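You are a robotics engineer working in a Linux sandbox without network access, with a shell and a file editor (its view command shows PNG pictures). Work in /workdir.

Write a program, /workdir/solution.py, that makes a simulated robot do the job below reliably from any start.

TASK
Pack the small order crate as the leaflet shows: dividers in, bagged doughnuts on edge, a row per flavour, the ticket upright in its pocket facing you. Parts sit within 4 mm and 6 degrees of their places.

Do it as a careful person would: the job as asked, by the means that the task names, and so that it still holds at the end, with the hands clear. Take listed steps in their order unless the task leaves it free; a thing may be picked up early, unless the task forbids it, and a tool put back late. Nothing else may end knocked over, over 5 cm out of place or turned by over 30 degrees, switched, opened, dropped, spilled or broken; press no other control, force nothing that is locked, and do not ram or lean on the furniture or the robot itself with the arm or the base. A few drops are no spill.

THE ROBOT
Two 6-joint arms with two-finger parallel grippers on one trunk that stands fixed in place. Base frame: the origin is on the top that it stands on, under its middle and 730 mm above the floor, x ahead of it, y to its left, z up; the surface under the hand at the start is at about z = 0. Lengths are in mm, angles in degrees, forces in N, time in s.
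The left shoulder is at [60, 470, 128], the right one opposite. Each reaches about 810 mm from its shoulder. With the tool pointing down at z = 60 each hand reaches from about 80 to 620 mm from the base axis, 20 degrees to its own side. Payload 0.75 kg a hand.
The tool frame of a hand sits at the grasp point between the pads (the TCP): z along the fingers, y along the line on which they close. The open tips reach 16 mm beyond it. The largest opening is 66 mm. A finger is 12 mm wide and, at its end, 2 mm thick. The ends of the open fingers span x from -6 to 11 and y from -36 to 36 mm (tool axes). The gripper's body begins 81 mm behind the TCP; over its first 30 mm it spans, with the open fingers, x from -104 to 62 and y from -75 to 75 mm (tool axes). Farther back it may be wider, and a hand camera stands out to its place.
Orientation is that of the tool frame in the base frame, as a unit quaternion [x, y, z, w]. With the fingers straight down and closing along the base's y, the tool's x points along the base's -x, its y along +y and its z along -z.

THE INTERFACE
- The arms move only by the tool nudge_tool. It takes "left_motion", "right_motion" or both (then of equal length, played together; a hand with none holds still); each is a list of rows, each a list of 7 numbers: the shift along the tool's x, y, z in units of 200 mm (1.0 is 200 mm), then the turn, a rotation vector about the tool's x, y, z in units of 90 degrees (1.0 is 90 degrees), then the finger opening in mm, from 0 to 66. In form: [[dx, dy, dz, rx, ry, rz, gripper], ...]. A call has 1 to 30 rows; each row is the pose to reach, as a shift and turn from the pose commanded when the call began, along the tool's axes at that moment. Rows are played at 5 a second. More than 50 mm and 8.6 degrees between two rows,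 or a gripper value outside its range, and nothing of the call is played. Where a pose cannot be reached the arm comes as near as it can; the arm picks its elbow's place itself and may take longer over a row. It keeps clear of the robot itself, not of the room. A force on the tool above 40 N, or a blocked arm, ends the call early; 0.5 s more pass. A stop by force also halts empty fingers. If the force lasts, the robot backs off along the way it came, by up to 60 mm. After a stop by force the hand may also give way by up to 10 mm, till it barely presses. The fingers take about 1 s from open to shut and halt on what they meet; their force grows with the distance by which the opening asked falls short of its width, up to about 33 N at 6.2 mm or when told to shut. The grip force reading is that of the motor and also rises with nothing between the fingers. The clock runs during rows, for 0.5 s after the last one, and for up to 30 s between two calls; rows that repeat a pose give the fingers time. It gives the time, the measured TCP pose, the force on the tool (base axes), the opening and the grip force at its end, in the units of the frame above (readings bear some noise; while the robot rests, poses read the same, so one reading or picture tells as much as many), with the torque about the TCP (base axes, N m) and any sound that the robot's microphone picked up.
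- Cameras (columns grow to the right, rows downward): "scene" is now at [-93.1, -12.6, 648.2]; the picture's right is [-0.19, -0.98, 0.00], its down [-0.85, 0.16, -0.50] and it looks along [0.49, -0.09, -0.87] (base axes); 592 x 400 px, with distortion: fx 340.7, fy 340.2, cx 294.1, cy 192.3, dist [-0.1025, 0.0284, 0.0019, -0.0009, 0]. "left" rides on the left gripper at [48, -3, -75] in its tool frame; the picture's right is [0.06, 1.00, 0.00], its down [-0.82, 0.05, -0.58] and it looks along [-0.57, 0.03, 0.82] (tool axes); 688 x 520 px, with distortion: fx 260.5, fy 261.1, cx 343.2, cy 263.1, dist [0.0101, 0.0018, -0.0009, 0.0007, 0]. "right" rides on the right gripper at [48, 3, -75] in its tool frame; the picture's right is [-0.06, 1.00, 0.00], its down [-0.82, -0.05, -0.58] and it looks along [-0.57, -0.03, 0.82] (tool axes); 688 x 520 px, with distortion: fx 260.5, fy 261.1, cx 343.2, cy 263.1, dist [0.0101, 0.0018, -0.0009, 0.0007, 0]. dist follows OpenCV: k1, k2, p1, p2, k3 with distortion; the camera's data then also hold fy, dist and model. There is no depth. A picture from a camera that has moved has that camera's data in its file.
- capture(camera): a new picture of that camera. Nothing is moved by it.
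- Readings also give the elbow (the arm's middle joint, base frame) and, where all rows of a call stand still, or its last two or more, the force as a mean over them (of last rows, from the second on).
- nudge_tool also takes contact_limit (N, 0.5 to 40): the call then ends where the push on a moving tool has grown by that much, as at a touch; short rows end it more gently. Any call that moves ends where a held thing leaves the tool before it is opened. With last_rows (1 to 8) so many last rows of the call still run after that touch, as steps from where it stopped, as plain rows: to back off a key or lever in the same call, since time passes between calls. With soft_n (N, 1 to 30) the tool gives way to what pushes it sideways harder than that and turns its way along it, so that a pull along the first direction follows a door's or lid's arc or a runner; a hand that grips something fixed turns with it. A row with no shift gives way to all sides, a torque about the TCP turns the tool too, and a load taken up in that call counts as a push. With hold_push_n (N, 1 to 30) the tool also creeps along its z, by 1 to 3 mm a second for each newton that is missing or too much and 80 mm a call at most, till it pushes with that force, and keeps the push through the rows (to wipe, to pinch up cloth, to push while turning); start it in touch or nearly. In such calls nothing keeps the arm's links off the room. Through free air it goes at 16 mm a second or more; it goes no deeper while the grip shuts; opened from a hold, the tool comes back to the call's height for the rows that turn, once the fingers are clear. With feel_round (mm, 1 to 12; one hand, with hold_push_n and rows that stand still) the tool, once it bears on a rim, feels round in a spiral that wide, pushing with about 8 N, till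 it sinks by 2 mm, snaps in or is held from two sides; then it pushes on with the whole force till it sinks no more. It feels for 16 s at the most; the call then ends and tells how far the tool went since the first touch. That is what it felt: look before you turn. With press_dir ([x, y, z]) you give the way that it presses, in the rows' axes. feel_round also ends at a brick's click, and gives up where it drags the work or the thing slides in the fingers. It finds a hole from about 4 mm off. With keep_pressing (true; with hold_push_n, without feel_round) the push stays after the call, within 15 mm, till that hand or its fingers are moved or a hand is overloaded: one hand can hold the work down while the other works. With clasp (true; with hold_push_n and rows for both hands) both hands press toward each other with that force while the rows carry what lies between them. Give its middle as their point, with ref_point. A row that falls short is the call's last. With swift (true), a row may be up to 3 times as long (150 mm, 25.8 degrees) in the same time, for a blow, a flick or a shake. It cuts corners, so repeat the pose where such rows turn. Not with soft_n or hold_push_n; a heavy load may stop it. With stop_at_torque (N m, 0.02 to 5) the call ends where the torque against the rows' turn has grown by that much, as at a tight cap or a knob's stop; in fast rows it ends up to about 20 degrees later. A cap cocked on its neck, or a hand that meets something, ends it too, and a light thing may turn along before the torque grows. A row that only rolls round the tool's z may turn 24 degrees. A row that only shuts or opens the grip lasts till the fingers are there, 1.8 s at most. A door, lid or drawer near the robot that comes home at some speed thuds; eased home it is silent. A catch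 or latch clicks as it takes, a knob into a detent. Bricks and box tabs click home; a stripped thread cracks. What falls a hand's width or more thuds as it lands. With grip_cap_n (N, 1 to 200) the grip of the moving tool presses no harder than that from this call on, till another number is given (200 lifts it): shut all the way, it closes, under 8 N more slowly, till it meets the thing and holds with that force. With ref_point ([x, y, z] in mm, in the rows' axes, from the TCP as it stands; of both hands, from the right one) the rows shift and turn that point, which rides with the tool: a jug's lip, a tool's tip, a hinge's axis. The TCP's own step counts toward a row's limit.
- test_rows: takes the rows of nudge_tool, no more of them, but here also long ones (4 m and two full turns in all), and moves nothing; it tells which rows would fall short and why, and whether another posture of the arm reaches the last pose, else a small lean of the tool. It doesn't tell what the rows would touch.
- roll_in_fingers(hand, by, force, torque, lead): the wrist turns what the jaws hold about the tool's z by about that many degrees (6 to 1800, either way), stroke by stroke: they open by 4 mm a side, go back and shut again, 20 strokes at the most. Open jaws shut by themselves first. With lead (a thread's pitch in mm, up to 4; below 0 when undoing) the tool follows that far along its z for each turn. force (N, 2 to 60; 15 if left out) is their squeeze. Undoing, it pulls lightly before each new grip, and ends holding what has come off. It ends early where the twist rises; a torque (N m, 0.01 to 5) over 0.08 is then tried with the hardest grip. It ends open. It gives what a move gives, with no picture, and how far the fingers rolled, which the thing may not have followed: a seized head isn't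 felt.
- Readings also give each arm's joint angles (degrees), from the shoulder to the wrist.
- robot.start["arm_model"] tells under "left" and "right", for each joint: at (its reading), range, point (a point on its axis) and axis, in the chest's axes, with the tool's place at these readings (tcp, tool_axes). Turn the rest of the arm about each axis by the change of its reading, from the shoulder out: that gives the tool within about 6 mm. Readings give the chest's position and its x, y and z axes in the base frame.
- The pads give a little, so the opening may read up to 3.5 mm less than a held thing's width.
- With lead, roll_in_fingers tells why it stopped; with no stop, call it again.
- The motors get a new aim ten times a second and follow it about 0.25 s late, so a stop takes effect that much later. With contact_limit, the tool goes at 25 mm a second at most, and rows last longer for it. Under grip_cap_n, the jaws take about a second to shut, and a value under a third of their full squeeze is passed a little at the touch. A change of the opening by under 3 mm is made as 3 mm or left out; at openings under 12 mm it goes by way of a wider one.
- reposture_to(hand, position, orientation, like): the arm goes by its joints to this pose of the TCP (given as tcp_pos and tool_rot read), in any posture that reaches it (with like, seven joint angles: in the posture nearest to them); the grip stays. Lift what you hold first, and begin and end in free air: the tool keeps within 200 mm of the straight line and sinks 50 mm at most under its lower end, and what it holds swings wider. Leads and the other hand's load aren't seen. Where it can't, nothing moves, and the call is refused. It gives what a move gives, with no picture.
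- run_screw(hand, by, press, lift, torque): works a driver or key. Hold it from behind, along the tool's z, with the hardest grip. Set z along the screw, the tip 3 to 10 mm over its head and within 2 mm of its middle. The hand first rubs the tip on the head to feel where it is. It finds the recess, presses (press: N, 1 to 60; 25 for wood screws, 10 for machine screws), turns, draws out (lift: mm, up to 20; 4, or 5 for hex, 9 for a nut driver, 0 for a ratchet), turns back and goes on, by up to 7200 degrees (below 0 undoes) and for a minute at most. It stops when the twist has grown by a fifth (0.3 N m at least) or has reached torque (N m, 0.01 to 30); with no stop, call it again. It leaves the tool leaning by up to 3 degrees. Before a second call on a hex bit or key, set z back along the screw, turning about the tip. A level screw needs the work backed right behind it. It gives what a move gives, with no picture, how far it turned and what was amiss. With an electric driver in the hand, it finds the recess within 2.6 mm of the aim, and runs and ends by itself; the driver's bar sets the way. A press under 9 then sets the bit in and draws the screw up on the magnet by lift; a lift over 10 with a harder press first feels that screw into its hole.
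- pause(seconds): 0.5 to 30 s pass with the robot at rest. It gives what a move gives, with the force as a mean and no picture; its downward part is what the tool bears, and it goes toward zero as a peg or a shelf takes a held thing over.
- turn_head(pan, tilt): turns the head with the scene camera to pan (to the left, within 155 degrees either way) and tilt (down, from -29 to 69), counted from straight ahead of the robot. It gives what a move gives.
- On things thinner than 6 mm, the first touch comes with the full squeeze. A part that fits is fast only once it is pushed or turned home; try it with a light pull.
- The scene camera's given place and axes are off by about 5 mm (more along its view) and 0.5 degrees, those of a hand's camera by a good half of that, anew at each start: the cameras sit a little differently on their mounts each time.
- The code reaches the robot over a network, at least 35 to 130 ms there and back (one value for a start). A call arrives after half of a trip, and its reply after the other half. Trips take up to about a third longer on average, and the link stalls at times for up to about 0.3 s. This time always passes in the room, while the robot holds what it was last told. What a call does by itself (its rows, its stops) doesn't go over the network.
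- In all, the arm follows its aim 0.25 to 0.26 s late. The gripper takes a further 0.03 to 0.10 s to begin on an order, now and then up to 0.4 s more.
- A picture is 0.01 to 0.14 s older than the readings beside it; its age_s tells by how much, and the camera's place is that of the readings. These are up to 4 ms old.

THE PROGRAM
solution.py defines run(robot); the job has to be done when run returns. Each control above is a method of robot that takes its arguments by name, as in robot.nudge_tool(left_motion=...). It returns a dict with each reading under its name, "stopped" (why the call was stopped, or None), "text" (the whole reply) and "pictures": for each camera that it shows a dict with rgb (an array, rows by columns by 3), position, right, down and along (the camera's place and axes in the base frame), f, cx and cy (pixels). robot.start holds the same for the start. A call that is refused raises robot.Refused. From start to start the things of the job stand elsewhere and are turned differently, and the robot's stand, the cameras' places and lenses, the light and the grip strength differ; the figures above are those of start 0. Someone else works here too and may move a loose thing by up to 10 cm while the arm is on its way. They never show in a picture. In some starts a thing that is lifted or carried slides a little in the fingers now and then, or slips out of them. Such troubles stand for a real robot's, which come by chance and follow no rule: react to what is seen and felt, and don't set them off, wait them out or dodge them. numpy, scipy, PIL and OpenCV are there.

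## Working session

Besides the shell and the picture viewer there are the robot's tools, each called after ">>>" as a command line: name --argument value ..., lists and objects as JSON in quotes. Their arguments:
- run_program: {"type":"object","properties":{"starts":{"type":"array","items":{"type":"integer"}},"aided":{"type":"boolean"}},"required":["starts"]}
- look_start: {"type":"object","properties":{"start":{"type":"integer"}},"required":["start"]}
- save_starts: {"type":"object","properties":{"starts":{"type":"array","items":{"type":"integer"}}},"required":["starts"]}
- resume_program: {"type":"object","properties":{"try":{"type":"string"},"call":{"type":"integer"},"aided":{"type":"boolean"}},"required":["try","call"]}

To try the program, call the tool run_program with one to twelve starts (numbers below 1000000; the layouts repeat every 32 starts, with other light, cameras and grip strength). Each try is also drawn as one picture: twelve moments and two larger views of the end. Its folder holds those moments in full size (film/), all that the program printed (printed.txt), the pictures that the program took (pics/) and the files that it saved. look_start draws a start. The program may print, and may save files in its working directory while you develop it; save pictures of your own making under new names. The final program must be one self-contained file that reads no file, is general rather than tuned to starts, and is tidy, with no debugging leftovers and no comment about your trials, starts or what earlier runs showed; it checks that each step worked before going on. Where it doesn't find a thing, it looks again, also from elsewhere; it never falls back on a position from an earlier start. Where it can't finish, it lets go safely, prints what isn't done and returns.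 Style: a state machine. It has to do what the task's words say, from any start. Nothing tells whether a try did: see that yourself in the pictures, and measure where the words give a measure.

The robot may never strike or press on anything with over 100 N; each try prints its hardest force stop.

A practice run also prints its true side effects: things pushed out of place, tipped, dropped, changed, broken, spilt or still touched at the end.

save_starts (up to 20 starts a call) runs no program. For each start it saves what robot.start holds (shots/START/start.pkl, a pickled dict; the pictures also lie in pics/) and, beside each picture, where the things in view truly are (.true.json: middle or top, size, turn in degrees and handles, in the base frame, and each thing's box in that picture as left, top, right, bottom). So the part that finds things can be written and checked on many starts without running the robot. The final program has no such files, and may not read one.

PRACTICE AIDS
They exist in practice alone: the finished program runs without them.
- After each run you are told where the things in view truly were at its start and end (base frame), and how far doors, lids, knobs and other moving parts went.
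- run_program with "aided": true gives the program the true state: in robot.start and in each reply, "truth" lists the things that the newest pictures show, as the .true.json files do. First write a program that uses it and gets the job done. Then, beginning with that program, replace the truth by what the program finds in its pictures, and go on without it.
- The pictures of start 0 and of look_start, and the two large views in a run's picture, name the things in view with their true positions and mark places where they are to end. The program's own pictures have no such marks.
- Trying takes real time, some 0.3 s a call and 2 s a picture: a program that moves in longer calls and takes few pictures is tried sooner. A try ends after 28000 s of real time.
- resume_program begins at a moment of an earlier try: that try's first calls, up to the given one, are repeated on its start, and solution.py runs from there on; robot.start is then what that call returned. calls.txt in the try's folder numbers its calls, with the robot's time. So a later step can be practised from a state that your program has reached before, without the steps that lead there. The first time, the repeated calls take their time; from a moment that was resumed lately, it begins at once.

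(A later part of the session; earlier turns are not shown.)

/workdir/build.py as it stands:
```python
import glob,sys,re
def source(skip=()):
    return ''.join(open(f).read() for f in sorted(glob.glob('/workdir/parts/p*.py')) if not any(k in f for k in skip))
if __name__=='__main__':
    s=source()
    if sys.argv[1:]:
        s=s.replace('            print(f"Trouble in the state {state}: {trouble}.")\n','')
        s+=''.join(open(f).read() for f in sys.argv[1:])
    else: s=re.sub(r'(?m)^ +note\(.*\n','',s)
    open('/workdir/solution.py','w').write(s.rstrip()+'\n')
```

```bash
cd /workdir; python build.py x_dev.py; nproc
```

```text
2
```

>>> run_program --starts '[19,20,21,22,23,24,26,27,28,29,30,31]' --aided true

```text
start 19: the program ran to its end; ended at 879 s after 427 calls; force stops 0; side effects: none; picture: runs/034_start19/film.png
truly, at the start (base frame, mm): small order crate middle [332.0, -70.0, 37.0], turned -90.0 degrees; sealed strawberry doughnut middle [81.0, 227.0, 36.0], turned -79.0 degrees; sealed strawberry doughnut middle [385.0, 219.0, 40.0], turned -90.0 degrees; sealed strawberry doughnut middle [328.0, -275.0, 40.0], turned -90.0 degrees; sealed chocolate doughnut middle [148.0, 10.0, 36.0], turned -96.0 degrees; sealed chocolate doughnut middle [461.0, 113.0, 36.0], turned -70.0 degrees; sealed chocolate doughnut middle [103.0, -172.0, 36.0], turned -148.0 degrees; sealed pineapple doughnut middle [540.0, 214.0, 36.0], turned 165.0 degrees; sealed pineapple doughnut middle [317.0, -565.0, 36.0], turned -34.0 degrees; sealed pineapple doughnut middle [464.0, -250.0, 36.0], turned -20.0 degrees; crate divider middle [322.0, -444.0, 46.0], turned -89.0 degrees; crate divider middle [323.0, -484.0, 46.0], turned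 -89.0 degrees; order ticket middle [297.0, 360.0, 39.0], turned -124.0 degrees; sealed blueberry doughnut middle [328.0, 135.0, 40.0], turned -90.0 degrees; sealed blueberry doughnut middle [385.0, -359.0, 40.0], turned -90.0 degrees; ribbed steel tray middle [328.0, -317.0, 8.0], turned -90.0 degrees
truly, at the end (base frame, mm): small order crate middle [333.0, -65.0, 37.0], turned -89.0 degrees; sealed strawberry doughnut middle [328.0, 19.0, 40.0], turned 92.0 degrees; sealed strawberry doughnut middle [386.0, 20.0, 40.0], turned 91.0 degrees; sealed strawberry doughnut middle [274.0, 19.0, 40.0], turned -89.0 degrees; sealed chocolate doughnut middle [388.0, -64.0, 40.0], turned 91.0 degrees; sealed chocolate doughnut middle [272.0, -67.0, 40.0], turned -89.0 degrees; sealed chocolate doughnut middle [330.0, -65.0, 40.0], turned 91.0 degrees; sealed pineapple doughnut middle [274.0, -150.0, 40.0], turned -90.0 degrees; sealed pineapple doughnut middle [389.0, -147.0, 40.0], turned 91.0 degrees; sealed pineapple doughnut middle [331.0, -147.0, 40.0], turned 91.0 degrees; crate divider middle [328.0, -23.0, 42.0], turned -89.0 degrees; crate divider middle [331.0, -106.0, 42.0], turned 91.0 degrees; order ticket middle [428.0, -63.0, 79.0], turned -90.0 degrees; sealed blueberry doughnut middle [385.0, -359.0, 40.0], turned -90.0 degrees; divider holder middle [322.0, -464.0, 13.0], turned -89.0 degrees; ticket holder middle [297.0, 361.0, 12.0], turned -124.0 degrees
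[21] TROUBLE calibrate: the right camera does not make out the crate
[164] TROUBLE grasp: the strawberry is not where it was
The crate is packed.
1.2/0 1.2/0 3.7/0 1.3/1 1.6/0 1.3/0 0.9/0 1.7/0 1.2/1 1.3/0 1.3/0 0.4/1
cpu 110

start 20: the program ran to its end; ended at 1519 s after 746 calls; force stops 0; side effects: none; picture: runs/034_start20/film.png
truly, at the start (base frame, mm): small order crate middle [252.0, -96.0, 37.0], turned -5.0 degrees; sealed strawberry doughnut middle [146.0, 150.0, 36.0], turned 124.0 degrees; sealed strawberry doughnut middle [458.0, 308.0, 36.0], turned -124.0 degrees; sealed strawberry doughnut middle [454.0, -360.0, 36.0], turned -101.0 degrees; sealed chocolate doughnut middle [254.0, 399.0, 36.0], turned 122.0 degrees; sealed chocolate doughnut middle [371.0, 122.0, 40.0], turned -87.0 degrees; sealed chocolate doughnut middle [361.0, -571.0, 36.0], turned 90.0 degrees; sealed pineapple doughnut middle [461.0, 124.0, 36.0], turned -39.0 degrees; sealed pineapple doughnut middle [447.0, -258.0, 36.0], turned 73.0 degrees; sealed pineapple doughnut middle [139.0, -287.0, 36.0], turned 170.0 degrees; crate divider middle [367.0, -447.0, 46.0], turned -90.0 degrees; crate divider middle [367.0, -487.0, 46.0], turned -90.0 degrees; order ticket middle [174.0, 348.0, 39.0], turned -75.0 degrees; piston middle [448.0, 500.0, 62.0], turned -90.0 degrees; sealed blueberry doughnut middle [385.0, -359.0, 40.0], turned -90.0 degrees; return spring middle [378.0, 500.0, 15.0], turned -90.0 degrees
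truly, at the end (base frame, mm): small order crate middle [206.0, -79.0, 37.0], turned -90.0 degrees; sealed strawberry doughnut middle [145.0, 3.0, 40.0], turned 90.0 degrees; sealed strawberry doughnut middle [203.0, 3.0, 40.0], turned 90.0 degrees; sealed strawberry doughnut middle [258.0, 2.0, 40.0], turned -90.0 degrees; sealed chocolate doughnut middle [145.0, -79.0, 40.0], turned 90.0 degrees; sealed chocolate doughnut middle [203.0, -79.0, 40.0], turned 90.0 degrees; sealed chocolate doughnut middle [259.0, -79.0, 40.0], turned -90.0 degrees; sealed pineapple doughnut middle [203.0, -161.0, 40.0], turned -89.0 degrees; sealed pineapple doughnut middle [146.0, -162.0, 40.0], turned 90.0 degrees; sealed pineapple doughnut middle [259.0, -162.0, 40.0], turned 90.0 degrees; crate divider middle [202.0, -121.0, 42.0], turned -90.0 degrees; crate divider middle [202.0, -37.0, 42.0], turned -90.0 degrees; order ticket middle [300.0, -80.0, 79.0], turned -90.0 degrees; piston middle [448.0, 500.0, 62.0], turned -90.0 degrees; sealed blueberry doughnut middle [385.0, -359.0, 40.0], turned -90.0 degrees; pump barrel middle [448.0, 580.0, 38.0], turned -90.0 degrees
[39] TROUBLE grasp: the right arm was stopped (stopped: stopped in row 10 (right hand): the held thing left the t
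[62] TROUBLE set_down: the right arm was stopped (stopped: stopped in row 4 (right hand): the held thing left the
[332] TROUBLE grasp: the right arm was stopped (stopped: stopped in row 8 (right hand): the held thing left the to
[466] TROUBLE grasp: the chocolate is not where it was
[488] TROUBLE grasp: the left arm was stopped (stopped: stopped in row 8 (left hand): the held thing left the tool
The crate is packed.
1.0/0 1.0/0 1.3/0 1.3/0 2.6/0 0.9/0 0.9/0 0.9/0 0.9/0 1.3/1 0.9/0 1.5/0
cpu 267

start 21: the program ran to its end; ended at 824 s after 323 calls; force stops 0; side effects: none; picture: runs/034_start21/film.png
truly, at the start (base frame, mm): small order crate middle [280.0, -26.0, 37.0], turned -167.0 degrees; sealed strawberry doughnut middle [403.0, 230.0, 36.0], turned 101.0 degrees; sealed strawberry doughnut middle [41.0, 172.0, 36.0], turned 1.0 degrees; sealed strawberry doughnut middle [147.0, -324.0, 36.0], turned -153.0 degrees; sealed chocolate doughnut middle [221.0, 269.0, 40.0], turned -90.0 degrees; sealed chocolate doughnut middle [120.0, 322.0, 36.0], turned -156.0 degrees; sealed chocolate doughnut middle [74.0, -214.0, 36.0], turned -1.0 degrees; sealed pineapple doughnut middle [278.0, 269.0, 40.0], turned -90.0 degrees; sealed pineapple doughnut middle [272.0, -218.0, 40.0], turned -94.0 degrees; sealed pineapple doughnut middle [324.0, -305.0, 40.0], turned -94.0 degrees; crate divider middle [415.0, -430.0, 46.0], turned -125.0 degrees; crate divider middle [392.0, -463.0, 46.0], turned -125.0 degrees; order ticket middle [333.0, 382.0, 39.0], turned -74.0 degrees; sealed blueberry doughnut middle [278.0, 185.0, 40.0], turned -90.0 degrees; leaflet middle [558.0, -5.0, 133.0], turned -88.0 degrees; ribbed steel tray middle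 [278.0, 227.0, 8.0], turned -90.0 degrees
truly, at the end (base frame, mm): small order crate middle [269.0, -32.0, 37.0], turned -93.0 degrees; sealed strawberry doughnut middle [403.0, 230.0, 36.0], turned 101.0 degrees; sealed strawberry doughnut middle [41.0, 172.0, 36.0], turned 1.0 degrees; sealed strawberry doughnut middle [147.0, -324.0, 36.0], turned -153.0 degrees; sealed chocolate doughnut middle [221.0, 269.0, 40.0], turned -90.0 degrees; sealed chocolate doughnut middle [120.0, 322.0, 36.0], turned -156.0 degrees; sealed chocolate doughnut middle [74.0, -214.0, 36.0], turned -1.0 degrees; sealed pineapple doughnut middle [278.0, 269.0, 40.0], turned -90.0 degrees; sealed pineapple doughnut middle [272.0, -218.0, 40.0], turned -94.0 degrees; sealed pineapple doughnut middle [324.0, -305.0, 40.0], turned -94.0 degrees; crate divider middle [459.0, -411.0, 19.0], turned -21.0 degrees; crate divider middle [343.0, -427.0, 46.0], turned -112.0 degrees; order ticket middle [333.0, 382.0, 39.0], turned -74.0 degrees; sealed blueberry doughnut middle [380.0, -309.0, 40.0], turned -95.0 degrees; divider holder middle [341.0, -405.0, 13.0], turned -111.0 degrees; ribbed steel tray middle [326.0, -263.0, 8.0], turned -94.0 degrees
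[166] TROUBLE approach: the divider is not where it was
[176] TROUBLE approach: the divider is not where it was
[225] TROUBLE approach: the divider is not where it was
[274] TROUBLE approach: the divider is not where it was
[323] TROUBLE approach: the divider is not where it was
^^^^^^^^^^^^^^^^
SystemError: dev limit

443.1/19 362.6/19 208.5/86 223.1/14 197.3/14 228.9/88 264.3/88 306.3/88 126.0/1 103.9/1 110.4/1 422.0/19
cpu 267

start 22: the program ran to its end; ended at 883 s after 384 calls; force stops 0; side effects: none; picture: runs/034_start22/film.png
truly, at the start (base frame, mm): small order crate middle [354.0, -58.0, 37.0], turned -85.0 degrees; sealed strawberry doughnut middle [144.0, 107.0, 36.0], turned 106.0 degrees; sealed strawberry doughnut middle [198.0, 263.0, 36.0], turned 17.0 degrees; sealed strawberry doughnut middle [300.0, -264.0, 40.0], turned -93.0 degrees; sealed chocolate doughnut middle [154.0, -61.0, 36.0], turned 33.0 degrees; sealed chocolate doughnut middle [462.0, 172.0, 36.0], turned 92.0 degrees; sealed chocolate doughnut middle [252.0, -501.0, 36.0], turned 153.0 degrees; sealed pineapple doughnut middle [258.0, 399.0, 36.0], turned -104.0 degrees; sealed pineapple doughnut middle [467.0, -261.0, 36.0], turned -96.0 degrees; sealed pineapple doughnut middle [296.0, -347.0, 40.0], turned -93.0 degrees; crate divider middle [403.0, -437.0, 46.0], turned -86.0 degrees; crate divider middle [405.0, -477.0, 46.0], turned -86.0 degrees; order ticket middle [405.0, 347.0, 39.0], turned -114.0 degrees; sealed blueberry doughnut middle [328.0, 135.0, 40.0], turned -90.0 degrees; sealed blueberry doughnut middle [353.0, -350.0, 40.0], turned -93.0 degrees; ribbed steel tray middle [328.0, 177.0, 8.0], turned -90.0 degrees
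truly, at the end (base frame, mm): small order crate middle [353.0, -57.0, 37.0], turned -85.0 degrees; sealed strawberry doughnut middle [344.0, 25.0, 40.0], turned -85.0 degrees; sealed strawberry doughnut middle [399.0, 31.0, 40.0], turned -85.0 degrees; sealed strawberry doughnut middle [286.0, 20.0, 40.0], turned 95.0 degrees; sealed chocolate doughnut middle [349.0, -58.0, 40.0], turned -84.0 degrees; sealed chocolate doughnut middle [465.0, 59.0, 36.0], turned 138.0 degrees; sealed chocolate doughnut middle [406.0, -52.0, 40.0], turned -85.0 degrees; sealed pineapple doughnut middle [258.0, 399.0, 36.0], turned -104.0 degrees; sealed pineapple doughnut middle [467.0, -261.0, 36.0], turned -96.0 degrees; sealed pineapple doughnut middle [296.0, -347.0, 40.0], turned -93.0 degrees; crate divider middle [354.0, -98.0, 42.0], turned -85.0 degrees; crate divider middle [347.0, -16.0, 42.0], turned -85.0 degrees; order ticket middle [405.0, 347.0, 39.0], turned -114.0 degrees; piston middle [448.0, 500.0, 62.0], turned -90.0 degrees; pump barrel middle [448.0, 580.0, 38.0], turned -90.0 degrees; return spring middle [378.0, 500.0, 15.0], turned -90.0 degrees
[235] TROUBLE grasp: the left arm was stopped (stopped: stopped in row 6 (left hand): the held thing left the tool
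[245] TROUBLE choose: no chocolate is in sight
[290] TROUBLE choose: no chocolate is in sight
[337] TROUBLE choose: no chocolate is in sight
[384] TROUBLE choose: no chocolate is in sight
^^^^^^^^^^^^^^^^
SystemError: dev limit

1.3/0 1.3/0 1.0/0 1.9/0 1.0/0 56.4/1 1.1/1 0.8/0 202.1/8 163.7/11 136.9/11 400.0/29
cpu 202

start 23: the program ran to its end; ended at 501 s after 179 calls; force stops 0; side effects: none; picture: runs/034_start23/film.png
truly, at the start (base frame, mm): small order crate middle [180.0, -279.0, 37.0], turned -17.0 degrees; sealed strawberry doughnut middle [409.0, -247.0, 36.0], turned 42.0 degrees; sealed strawberry doughnut middle [504.0, -53.0, 36.0], turned -76.0 degrees; sealed strawberry doughnut middle [365.0, -479.0, 40.0], turned -85.0 degrees; sealed chocolate doughnut middle [180.0, 141.0, 36.0], turned 109.0 degrees; sealed chocolate doughnut middle [108.0, -84.0, 36.0], turned -33.0 degrees; sealed chocolate doughnut middle [315.0, -567.0, 40.0], turned -85.0 degrees; sealed pineapple doughnut middle [418.0, -168.0, 36.0], turned -173.0 degrees; sealed pineapple doughnut middle [423.0, -354.0, 36.0], turned -162.0 degrees; sealed pineapple doughnut middle [199.0, -515.0, 36.0], turned 56.0 degrees; crate divider middle [237.0, -689.0, 46.0], turned -87.0 degrees; crate divider middle [239.0, -729.0, 46.0], turned -87.0 degrees; order ticket middle [308.0, 183.0, 39.0], turned -81.0 degrees; sealed blueberry doughnut middle [429.0, -558.0, 40.0], turned -85.0 degrees; pump barrel middle [448.0, 380.0, 38.0], turned -90.0 degrees; ribbed steel tray middle [369.0, -521.0, 8.0], turned -85.0 degrees
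truly, at the end (base frame, mm): small order crate middle [180.0, -279.0, 37.0], turned -17.0 degrees; sealed strawberry doughnut middle [409.0, -247.0, 36.0], turned 42.0 degrees; sealed strawberry doughnut middle [504.0, -53.0, 36.0], turned -76.0 degrees; sealed chocolate doughnut middle [180.0, 141.0, 36.0], turned 109.0 degrees; sealed chocolate doughnut middle [108.0, -84.0, 36.0], turned -33.0 degrees; sealed chocolate doughnut middle [315.0, -567.0, 40.0], turned -85.0 degrees; sealed pineapple doughnut middle [418.0, -168.0, 36.0], turned -173.0 degrees; sealed pineapple doughnut middle [199.0, -515.0, 36.0], turned 56.0 degrees; crate divider middle [237.0, -689.0, 46.0], turned -87.0 degrees; crate divider middle [239.0, -729.0, 46.0], turned -87.0 degrees; order ticket middle [308.0, 183.0, 39.0], turned -81.0 degrees; pump barrel middle [448.0, 380.0, 38.0], turned -90.0 degrees; filler base middle [328.0, 565.0, 31.0], turned -90.0 degrees; barrel cap middle [363.0, 380.0, 8.0], turned -90.0 degrees; leaflet middle [617.0, 565.0, 133.0], turned -90.0 degrees; piston middle [448.0, 300.0, 62.0], turned -90.0 degrees
[32] TROUBLE choose: no arm can make the next move
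[40] TROUBLE choose: no arm can make the next move
[85] TROUBLE choose: no arm can make the next move
[132] TROUBLE choose: no arm can make the next move
[179] TROUBLE choose: no arm can make the next move
^^^^^^^^^^^^^^^^
SystemError: dev limit

430.1/70 395.0/70 327.5/68 309.6/59 296.0/59 258.6/16 210.7/16 168.5/16 159.7/73 171.4/35 165.9/24 386.4/64
cpu 205

start 24: the program ran to its end; ended at 810 s after 403 calls; force stops 0; side effects: none; picture: runs/034_start24/film.png
truly, at the start (base frame, mm): small order crate middle [203.0, -9.0, 37.0], turned 87.0 degrees; sealed strawberry doughnut middle [472.0, 187.0, 36.0], turned -112.0 degrees; sealed strawberry doughnut middle [377.0, 61.0, 36.0], turned -33.0 degrees; sealed strawberry doughnut middle [466.0, -63.0, 36.0], turned 89.0 degrees; sealed chocolate doughnut middle [251.0, 382.0, 36.0], turned -92.0 degrees; sealed chocolate doughnut middle [428.0, 419.0, 36.0], turned 138.0 degrees; sealed chocolate doughnut middle [137.0, -203.0, 36.0], turned 79.0 degrees; sealed pineapple doughnut middle [109.0, 208.0, 36.0], turned 17.0 degrees; sealed pineapple doughnut middle [475.0, -272.0, 36.0], turned -9.0 degrees; sealed pineapple doughnut middle [382.0, -85.0, 36.0], turned -128.0 degrees; crate divider middle [377.0, -431.0, 46.0], turned -115.0 degrees; crate divider middle [360.0, -467.0, 46.0], turned -115.0 degrees; order ticket middle [324.0, 430.0, 39.0], turned -90.0 degrees; sealed blueberry doughnut middle [328.0, 185.0, 40.0], turned -90.0 degrees; ribbed steel tray middle [328.0, 227.0, 8.0], turned -90.0 degrees; ribbed steel tray middle [328.0, -267.0, 8.0], turned -90.0 degrees
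truly, at the end (base frame, mm): small order crate middle [215.0, -4.0, 37.0], turned -91.0 degrees; sealed strawberry doughnut middle [153.0, 79.0, 40.0], turned 89.0 degrees; sealed strawberry doughnut middle [211.0, 78.0, 40.0], turned -90.0 degrees; sealed strawberry doughnut middle [270.0, 78.0, 40.0], turned 90.0 degrees; sealed chocolate doughnut middle [153.0, -3.0, 40.0], turned 89.0 degrees; sealed chocolate doughnut middle [268.0, -6.0, 40.0], turned -91.0 degrees; sealed chocolate doughnut middle [211.0, -5.0, 40.0], turned 89.0 degrees; sealed pineapple doughnut middle [152.0, -86.0, 40.0], turned -91.0 degrees; sealed pineapple doughnut middle [268.0, -88.0, 40.0], turned -91.0 degrees; sealed pineapple doughnut middle [210.0, -87.0, 40.0], turned -92.0 degrees; crate divider middle [213.0, 37.0, 42.0], turned -91.0 degrees; crate divider middle [210.0, -46.0, 42.0], turned 89.0 degrees; order ticket middle [310.0, -6.0, 79.0], turned -91.0 degrees; divider holder middle [368.0, -450.0, 13.0], turned -115.0 degrees; ticket holder middle [323.0, 430.0, 12.0], turned -90.0 degrees; sealed blueberry doughnut middle [385.0, -309.0, 40.0], turned -90.0 degrees
The crate is packed.
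1.2/0 1.2/0 3.2/0 2.3/1 0.7/1 1.7/0 1.4/0 1.4/0 1.3/0 0.7/1 1.2/0 0.4/0
cpu 86

start 26: the program ran to its end; ended at 806 s after 401 calls; force stops 0; side effects: none; picture: runs/034_start26/film.png
truly, at the start (base frame, mm): small order crate middle [335.0, -72.0, 37.0], turned -88.0 degrees; sealed strawberry doughnut middle [134.0, -71.0, 36.0], turned 97.0 degrees; sealed strawberry doughnut middle [482.0, 189.0, 36.0], turned -7.0 degrees; sealed strawberry doughnut middle [455.0, -262.0, 36.0], turned -78.0 degrees; sealed chocolate doughnut middle [118.0, 145.0, 36.0], turned 171.0 degrees; sealed chocolate doughnut middle [385.0, 135.0, 40.0], turned -90.0 degrees; sealed chocolate doughnut middle [168.0, -312.0, 36.0], turned 154.0 degrees; sealed pineapple doughnut middle [413.0, 407.0, 36.0], turned -124.0 degrees; sealed pineapple doughnut middle [157.0, -186.0, 36.0], turned 69.0 degrees; sealed pineapple doughnut middle [411.0, -572.0, 36.0], turned -155.0 degrees; crate divider middle [360.0, -455.0, 46.0], turned -86.0 degrees; crate divider middle [363.0, -495.0, 46.0], turned -86.0 degrees; order ticket middle [211.0, 354.0, 39.0], turned -87.0 degrees; sealed blueberry doughnut middle [328.0, 135.0, 40.0], turned -90.0 degrees; sealed blueberry doughnut middle [403.0, -360.0, 40.0], turned -85.0 degrees; divider holder middle [361.0, -475.0, 13.0], turned -86.0 degrees
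truly, at the end (base frame, mm): small order crate middle [338.0, -72.0, 37.0], turned -89.0 degrees; sealed strawberry doughnut middle [390.0, 10.0, 40.0], turned 90.0 degrees; sealed strawberry doughnut middle [334.0, 11.0, 40.0], turned -89.0 degrees; sealed strawberry doughnut middle [276.0, 12.0, 40.0], turned 90.0 degrees; sealed chocolate doughnut middle [333.0, -71.0, 40.0], turned 91.0 degrees; sealed chocolate doughnut middle [277.0, -74.0, 40.0], turned -90.0 degrees; sealed chocolate doughnut middle [393.0, -70.0, 40.0], turned -89.0 degrees; sealed pineapple doughnut middle [279.0, -156.0, 40.0], turned 90.0 degrees; sealed pineapple doughnut middle [393.0, -154.0, 40.0], turned -89.0 degrees; sealed pineapple doughnut middle [337.0, -154.0, 40.0], turned 91.0 degrees; crate divider middle [335.0, -114.0, 42.0], turned -89.0 degrees; crate divider middle [333.0, -30.0, 42.0], turned -89.0 degrees; order ticket middle [433.0, -71.0, 79.0], turned -89.0 degrees; sealed blueberry doughnut middle [403.0, -360.0, 40.0], turned -85.0 degrees; divider holder middle [361.0, -475.0, 13.0], turned -86.0 degrees; ribbed steel tray middle [343.0, -323.0, 8.0], turned -85.0 degrees
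The crate is packed.
1.2/0 0.9/0 2.2/1 1.2/0 2.0/1 1.3/1 2.0/0 2.0/0 0.7/1 1.6/0 0.7/0 0.7/0
cpu 79

start 27: the program ran to its end; ended at 773 s after 392 calls; force stops 0; side effects: none; picture: runs/034_start27/film.png
truly, at the start (base frame, mm): small order crate middle [220.0, -81.0, 37.0], turned 175.0 degrees; sealed strawberry doughnut middle [221.0, 135.0, 40.0], turned -90.0 degrees; sealed strawberry doughnut middle [434.0, 264.0, 36.0], turned -145.0 degrees; sealed strawberry doughnut middle [412.0, -68.0, 36.0], turned -89.0 degrees; sealed chocolate doughnut middle [451.0, 178.0, 36.0], turned 168.0 degrees; sealed chocolate doughnut middle [421.0, 21.0, 36.0], turned -87.0 degrees; sealed chocolate doughnut middle [72.0, -262.0, 36.0], turned -116.0 degrees; sealed pineapple doughnut middle [103.0, 177.0, 36.0], turned -95.0 degrees; sealed pineapple doughnut middle [241.0, -279.0, 40.0], turned -84.0 degrees; sealed pineapple doughnut middle [307.0, -356.0, 40.0], turned -84.0 degrees; crate divider middle [386.0, -455.0, 46.0], turned -80.0 degrees; crate divider middle [393.0, -494.0, 46.0], turned -80.0 degrees; order ticket middle [289.0, 376.0, 39.0], turned -107.0 degrees; sealed blueberry doughnut middle [278.0, 135.0, 40.0], turned -90.0 degrees; sealed blueberry doughnut middle [363.0, -350.0, 40.0], turned -84.0 degrees; ribbed steel tray middle [278.0, 177.0, 8.0], turned -90.0 degrees
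truly, at the end (base frame, mm): small order crate middle [212.0, -66.0, 37.0], turned -90.0 degrees; sealed strawberry doughnut middle [206.0, 16.0, 40.0], turned 90.0 degrees; sealed strawberry doughnut middle [264.0, 17.0, 40.0], turned 90.0 degrees; sealed strawberry doughnut middle [151.0, 17.0, 40.0], turned -89.0 degrees; sealed chocolate doughnut middle [208.0, -66.0, 40.0], turned 91.0 degrees; sealed chocolate doughnut middle [150.0, -66.0, 40.0], turned -90.0 degrees; sealed chocolate doughnut middle [266.0, -65.0, 40.0], turned 90.0 degrees; sealed pineapple doughnut middle [266.0, -149.0, 40.0], turned -89.0 degrees; sealed pineapple doughnut middle [152.0, -150.0, 40.0], turned -90.0 degrees; sealed pineapple doughnut middle [209.0, -150.0, 40.0], turned 90.0 degrees; crate divider middle [209.0, -108.0, 42.0], turned -90.0 degrees; crate divider middle [209.0, -24.0, 42.0], turned -89.0 degrees; order ticket middle [306.0, -65.0, 79.0], turned -90.0 degrees; sealed blueberry doughnut middle [363.0, -350.0, 40.0], turned -84.0 degrees; divider holder middle [389.0, -475.0, 13.0], turned -80.0 degrees; ticket holder middle [286.0, 377.0, 12.0], turned -108.0 degrees
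The crate is packed.
1.0/1 1.0/0 0.9/1 2.8/0 1.7/0 1.7/0 0.9/1 1.3/0 1.3/0 1.3/0 0.9/1 1.5/0
cpu 79

start 28: the program ran to its end; ended at 1188 s after 531 calls; force stops 0; side effects: none; picture: runs/034_start28/film.png
truly, at the start (base frame, mm): small order crate middle [359.0, -281.0, 37.0], turned -89.0 degrees; sealed strawberry doughnut middle [109.0, 98.0, 36.0], turned -39.0 degrees; sealed strawberry doughnut middle [129.0, -22.0, 36.0], turned 117.0 degrees; sealed strawberry doughnut middle [352.0, -480.0, 40.0], turned -85.0 degrees; sealed chocolate doughnut middle [226.0, 226.0, 36.0], turned 147.0 degrees; sealed chocolate doughnut middle [378.0, 131.0, 36.0], turned 7.0 degrees; sealed chocolate doughnut middle [163.0, -593.0, 36.0], turned -61.0 degrees; sealed pineapple doughnut middle [121.0, -211.0, 36.0], turned -97.0 degrees; sealed pineapple doughnut middle [227.0, -762.0, 36.0], turned 151.0 degrees; sealed pineapple doughnut middle [102.0, -335.0, 36.0], turned -16.0 degrees; crate divider middle [328.0, -652.0, 46.0], turned -90.0 degrees; crate divider middle [328.0, -692.0, 46.0], turned -90.0 degrees; order ticket middle [298.0, 132.0, 39.0], turned -90.0 degrees; pump barrel middle [448.0, 380.0, 38.0], turned -90.0 degrees; barrel cap middle [363.0, 380.0, 8.0], turned -90.0 degrees; filler base middle [328.0, 565.0, 31.0], turned -90.0 degrees
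truly, at the end (base frame, mm): small order crate middle [362.0, -280.0, 37.0], turned -89.0 degrees; sealed strawberry doughnut middle [356.0, -199.0, 40.0], turned 90.0 degrees; sealed strawberry doughnut middle [302.0, -197.0, 40.0], turned -91.0 degrees; sealed strawberry doughnut middle [417.0, -195.0, 40.0], turned 90.0 degrees; sealed chocolate doughnut middle [303.0, -279.0, 40.0], turned -89.0 degrees; sealed chocolate doughnut middle [360.0, -279.0, 40.0], turned -89.0 degrees; sealed chocolate doughnut middle [417.0, -280.0, 40.0], turned 91.0 degrees; sealed pineapple doughnut middle [210.0, -253.0, 21.0], turned -104.0 degrees; sealed pineapple doughnut middle [360.0, -363.0, 40.0], turned 90.0 degrees; sealed pineapple doughnut middle [102.0, -335.0, 36.0], turned -16.0 degrees; crate divider middle [359.0, -321.0, 42.0], turned -89.0 degrees; crate divider middle [358.0, -238.0, 42.0], turned -89.0 degrees; order ticket middle [298.0, 132.0, 39.0], turned -90.0 degrees; sealed blueberry doughnut middle [328.0, -65.0, 40.0], turned -90.0 degrees; ribbed steel tray middle [328.0, -23.0, 8.0], turned -90.0 degrees; pump barrel middle [448.0, 380.0, 38.0], turned -90.0 degrees
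[298] TROUBLE grasp: the pineapple is not where it was
[338] TROUBLE approach: the pineapple is not where it was
[374] TROUBLE approach: the pineapple is not where it was
[384] TROUBLE approach: the pineapple is not where it was
[433] TROUBLE approach: the pineapple is not where it was
[482] TROUBLE approach: the pineapple is not where it was
[531] TROUBLE approach: the pineapple is not where it was
^^^^^^^^^^^^^^^^
SystemError: dev limit

0.9/0 0.9/0 2.3/2 2.3/1 3.2/1 2.6/0 2.0/0 1.9/0 57.1/1 0.7/1 57.0/1 441.9/1
cpu 243

start 29: the program ran to its end; ended at 1043 s after 453 calls; force stops 0; side effects: none; picture: runs/034_start29/film.png
truly, at the start (base frame, mm): small order crate middle [332.0, -70.0, 37.0], turned -90.0 degrees; sealed strawberry doughnut middle [426.0, 145.0, 36.0], turned 122.0 degrees; sealed strawberry doughnut middle [129.0, 338.0, 36.0], turned -157.0 degrees; sealed strawberry doughnut middle [143.0, -259.0, 36.0], turned -30.0 degrees; sealed chocolate doughnut middle [132.0, 15.0, 36.0], turned 30.0 degrees; sealed chocolate doughnut middle [325.0, 138.0, 40.0], turned -83.0 degrees; sealed chocolate doughnut middle [115.0, -69.0, 36.0], turned 16.0 degrees; sealed pineapple doughnut middle [440.0, 348.0, 36.0], turned -138.0 degrees; sealed pineapple doughnut middle [335.0, -282.0, 40.0], turned -93.0 degrees; sealed pineapple doughnut middle [235.0, -270.0, 36.0], turned 110.0 degrees; crate divider middle [359.0, -489.0, 46.0], turned -60.0 degrees; crate divider middle [379.0, -524.0, 46.0], turned -60.0 degrees; order ticket middle [292.0, 346.0, 39.0], turned -96.0 degrees; sealed blueberry doughnut middle [269.0, 131.0, 40.0], turned -83.0 degrees; ribbed steel tray middle [263.0, 172.0, 8.0], turned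 -83.0 degrees; sealed blueberry doughnut middle [444.0, -372.0, 40.0], turned -93.0 degrees
truly, at the end (base frame, mm): small order crate middle [333.0, -68.0, 37.0], turned -90.0 degrees; sealed strawberry doughnut middle [328.0, 14.0, 40.0], turned 90.0 degrees; sealed strawberry doughnut middle [386.0, 17.0, 40.0], turned 90.0 degrees; sealed strawberry doughnut middle [270.0, 15.0, 40.0], turned -90.0 degrees; sealed chocolate doughnut middle [387.0, -68.0, 40.0], turned -90.0 degrees; sealed chocolate doughnut middle [283.0, -10.0, 115.0], turned 111.0 degrees; sealed chocolate doughnut middle [132.0, -133.0, 21.0], turned -27.0 degrees; sealed pineapple doughnut middle [440.0, 348.0, 36.0], turned -138.0 degrees; sealed pineapple doughnut middle [335.0, -282.0, 40.0], turned -93.0 degrees; sealed pineapple doughnut middle [235.0, -270.0, 36.0], turned 110.0 degrees; crate divider middle [329.0, -109.0, 42.0], turned -90.0 degrees; crate divider middle [329.0, -26.0, 42.0], turned -90.0 degrees; order ticket middle [292.0, 346.0, 39.0], turned -96.0 degrees; sealed blueberry doughnut middle [269.0, 131.0, 40.0], turned -83.0 degrees; ribbed steel tray middle [389.0, -327.0, 8.0], turned -93.0 degrees; piston middle [448.0, 500.0, 62.0], turned -90.0 degrees
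[109] TROUBLE insert: the strawberry has left the fingers
[277] TROUBLE align: the right arm was stopped (stopped: stopped in row 9 (right hand): the held thing left the to
[303] TROUBLE align: the left arm was stopped (stopped: stopped in row 25 (left hand): the held thing left the too
[355] TROUBLE approach: the chocolate is not where it was
[404] TROUBLE approach: the chocolate is not where it was
[453] TROUBLE approach: the chocolate is not where it was
^^^^^^^^^^^^^^^^
SystemError: dev limit

1.0/0 1.0/0 2.6/0 1.9/0 2.2/0 95.9/21 57.5/0 0.9/0 124.8/20 131.1/3 140.8/3 437.6/6
cpu 241

start 30: the program ran to its end; ended at 602 s after 314 calls; force stops 0; side effects: none; picture: runs/034_start30/film.png
truly, at the start (base frame, mm): small order crate middle [293.0, -133.0, 37.0], turned -89.0 degrees; sealed strawberry doughnut middle [96.0, 77.0, 36.0], turned 34.0 degrees; sealed strawberry doughnut middle [149.0, 331.0, 36.0], turned -19.0 degrees; sealed strawberry doughnut middle [423.0, -390.0, 36.0], turned 90.0 degrees; sealed chocolate doughnut middle [406.0, 123.0, 36.0], turned 140.0 degrees; sealed chocolate doughnut middle [98.0, 203.0, 36.0], turned -123.0 degrees; sealed chocolate doughnut middle [202.0, -362.0, 40.0], turned 93.0 degrees; sealed pineapple doughnut middle [278.0, 169.0, 40.0], turned -90.0 degrees; sealed pineapple doughnut middle [107.0, -200.0, 36.0], turned -14.0 degrees; sealed pineapple doughnut middle [261.0, -407.0, 40.0], turned -92.0 degrees; crate divider middle [307.0, -515.0, 46.0], turned -77.0 degrees; crate divider middle [316.0, -554.0, 46.0], turned -77.0 degrees; order ticket middle [256.0, 326.0, 39.0], turned -109.0 degrees; piston middle [398.0, 450.0, 62.0], turned -90.0 degrees; pump barrel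 middle [398.0, 530.0, 38.0], turned -90.0 degrees; piston holder middle [398.0, 450.0, 11.0], turned -90.0 degrees
truly, at the end (base frame, mm): small order crate middle [292.0, -134.0, 37.0], turned -89.0 degrees; sealed strawberry doughnut middle [229.0, -51.0, 40.0], turned -89.0 degrees; sealed strawberry doughnut middle [286.0, -51.0, 40.0], turned 91.0 degrees; sealed strawberry doughnut middle [342.0, -50.0, 40.0], turned -89.0 degrees; sealed chocolate doughnut middle [288.0, -134.0, 40.0], turned 91.0 degrees; sealed chocolate doughnut middle [229.0, -134.0, 40.0], turned 91.0 degrees; sealed chocolate doughnut middle [345.0, -134.0, 40.0], turned -89.0 degrees; sealed pineapple doughnut middle [278.0, 169.0, 40.0], turned -90.0 degrees; sealed pineapple doughnut middle [346.0, -216.0, 40.0], turned -89.0 degrees; sealed pineapple doughnut middle [234.0, -220.0, 40.0], turned 90.0 degrees; crate divider middle [289.0, -176.0, 42.0], turned -89.0 degrees; crate divider middle [287.0, -92.0, 42.0], turned -89.0 degrees; order ticket middle [256.0, 326.0, 39.0], turned -109.0 degrees; sealed blueberry doughnut middle [278.0, 85.0, 40.0], turned -90.0 degrees; ribbed steel tray middle [278.0, 127.0, 8.0], turned -90.0 degrees; ticket holder middle [256.0, 326.0, 12.0], turned -109.0 degrees
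[310] TROUBLE grasp: the right arm cannot reach there
[311] TROUBLE recover: the right arm cannot reach there
[312] TROUBLE recover: the right arm cannot reach there
[313] TROUBLE recover: the right arm cannot reach there
[314] TROUBLE recover: the right arm cannot reach there
^^^^^^^^^^^^^^^^
SystemError: dev limit

1.2/0 0.9/0 1.7/0 1.3/0 2.2/0 2.8/0 0.9/0 1.3/0 2.3/1 56.0/1 1.2/0 478.4/20
cpu 63

start 31: the program ran to its end; ended at 802 s after 393 calls; force stops 0; side effects: none; picture: runs/034_start31/film.png
truly, at the start (base frame, mm): small order crate middle [304.0, -84.0, 37.0], turned 6.0 degrees; sealed strawberry doughnut middle [271.0, 135.0, 40.0], turned -90.0 degrees; sealed strawberry doughnut middle [487.0, 234.0, 36.0], turned -115.0 degrees; sealed strawberry doughnut middle [467.0, -267.0, 36.0], turned 140.0 degrees; sealed chocolate doughnut middle [98.0, 116.0, 36.0], turned 77.0 degrees; sealed chocolate doughnut middle [465.0, 105.0, 36.0], turned 1.0 degrees; sealed chocolate doughnut middle [271.0, -359.0, 40.0], turned -90.0 degrees; sealed pineapple doughnut middle [109.0, -30.0, 36.0], turned -19.0 degrees; sealed pineapple doughnut middle [271.0, -275.0, 40.0], turned -90.0 degrees; sealed pineapple doughnut middle [173.0, -249.0, 36.0], turned -25.0 degrees; crate divider middle [374.0, -481.0, 46.0], turned -103.0 degrees; crate divider middle [365.0, -520.0, 46.0], turned -103.0 degrees; order ticket middle [342.0, 333.0, 39.0], turned -61.0 degrees; sealed blueberry doughnut middle [328.0, 135.0, 40.0], turned -90.0 degrees; ribbed steel tray middle [328.0, 177.0, 8.0], turned -90.0 degrees; sealed blueberry doughnut middle [385.0, -359.0, 40.0], turned -90.0 degrees
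truly, at the end (base frame, mm): small order crate middle [304.0, -56.0, 37.0], turned -90.0 degrees; sealed strawberry doughnut middle [301.0, 27.0, 40.0], turned 90.0 degrees; sealed strawberry doughnut middle [357.0, 27.0, 40.0], turned 91.0 degrees; sealed strawberry doughnut middle [243.0, 26.0, 40.0], turned 90.0 degrees; sealed chocolate doughnut middle [301.0, -56.0, 40.0], turned 91.0 degrees; sealed chocolate doughnut middle [243.0, -55.0, 40.0], turned -90.0 degrees; sealed chocolate doughnut middle [358.0, -54.0, 40.0], turned 90.0 degrees; sealed pineapple doughnut middle [358.0, -139.0, 40.0], turned 91.0 degrees; sealed pineapple doughnut middle [243.0, -140.0, 40.0], turned 90.0 degrees; sealed pineapple doughnut middle [300.0, -139.0, 40.0], turned 90.0 degrees; crate divider middle [300.0, -97.0, 42.0], turned -90.0 degrees; crate divider middle [300.0, -14.0, 42.0], turned -90.0 degrees; order ticket middle [399.0, -55.0, 79.0], turned -90.0 degrees; sealed blueberry doughnut middle [385.0, -359.0, 40.0], turned -90.0 degrees; divider holder middle [369.0, -500.0, 13.0], turned -103.0 degrees; plunger knob middle [316.0, 500.0, 15.0], turned -90.0 degrees
The crate is packed.
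1.0/0 1.0/0 1.3/0 0.9/0 0.9/1 1.3/0 0.9/1 2.2/0 1.3/0 0.9/0 0.9/1 1.0/0
cpu 79
```

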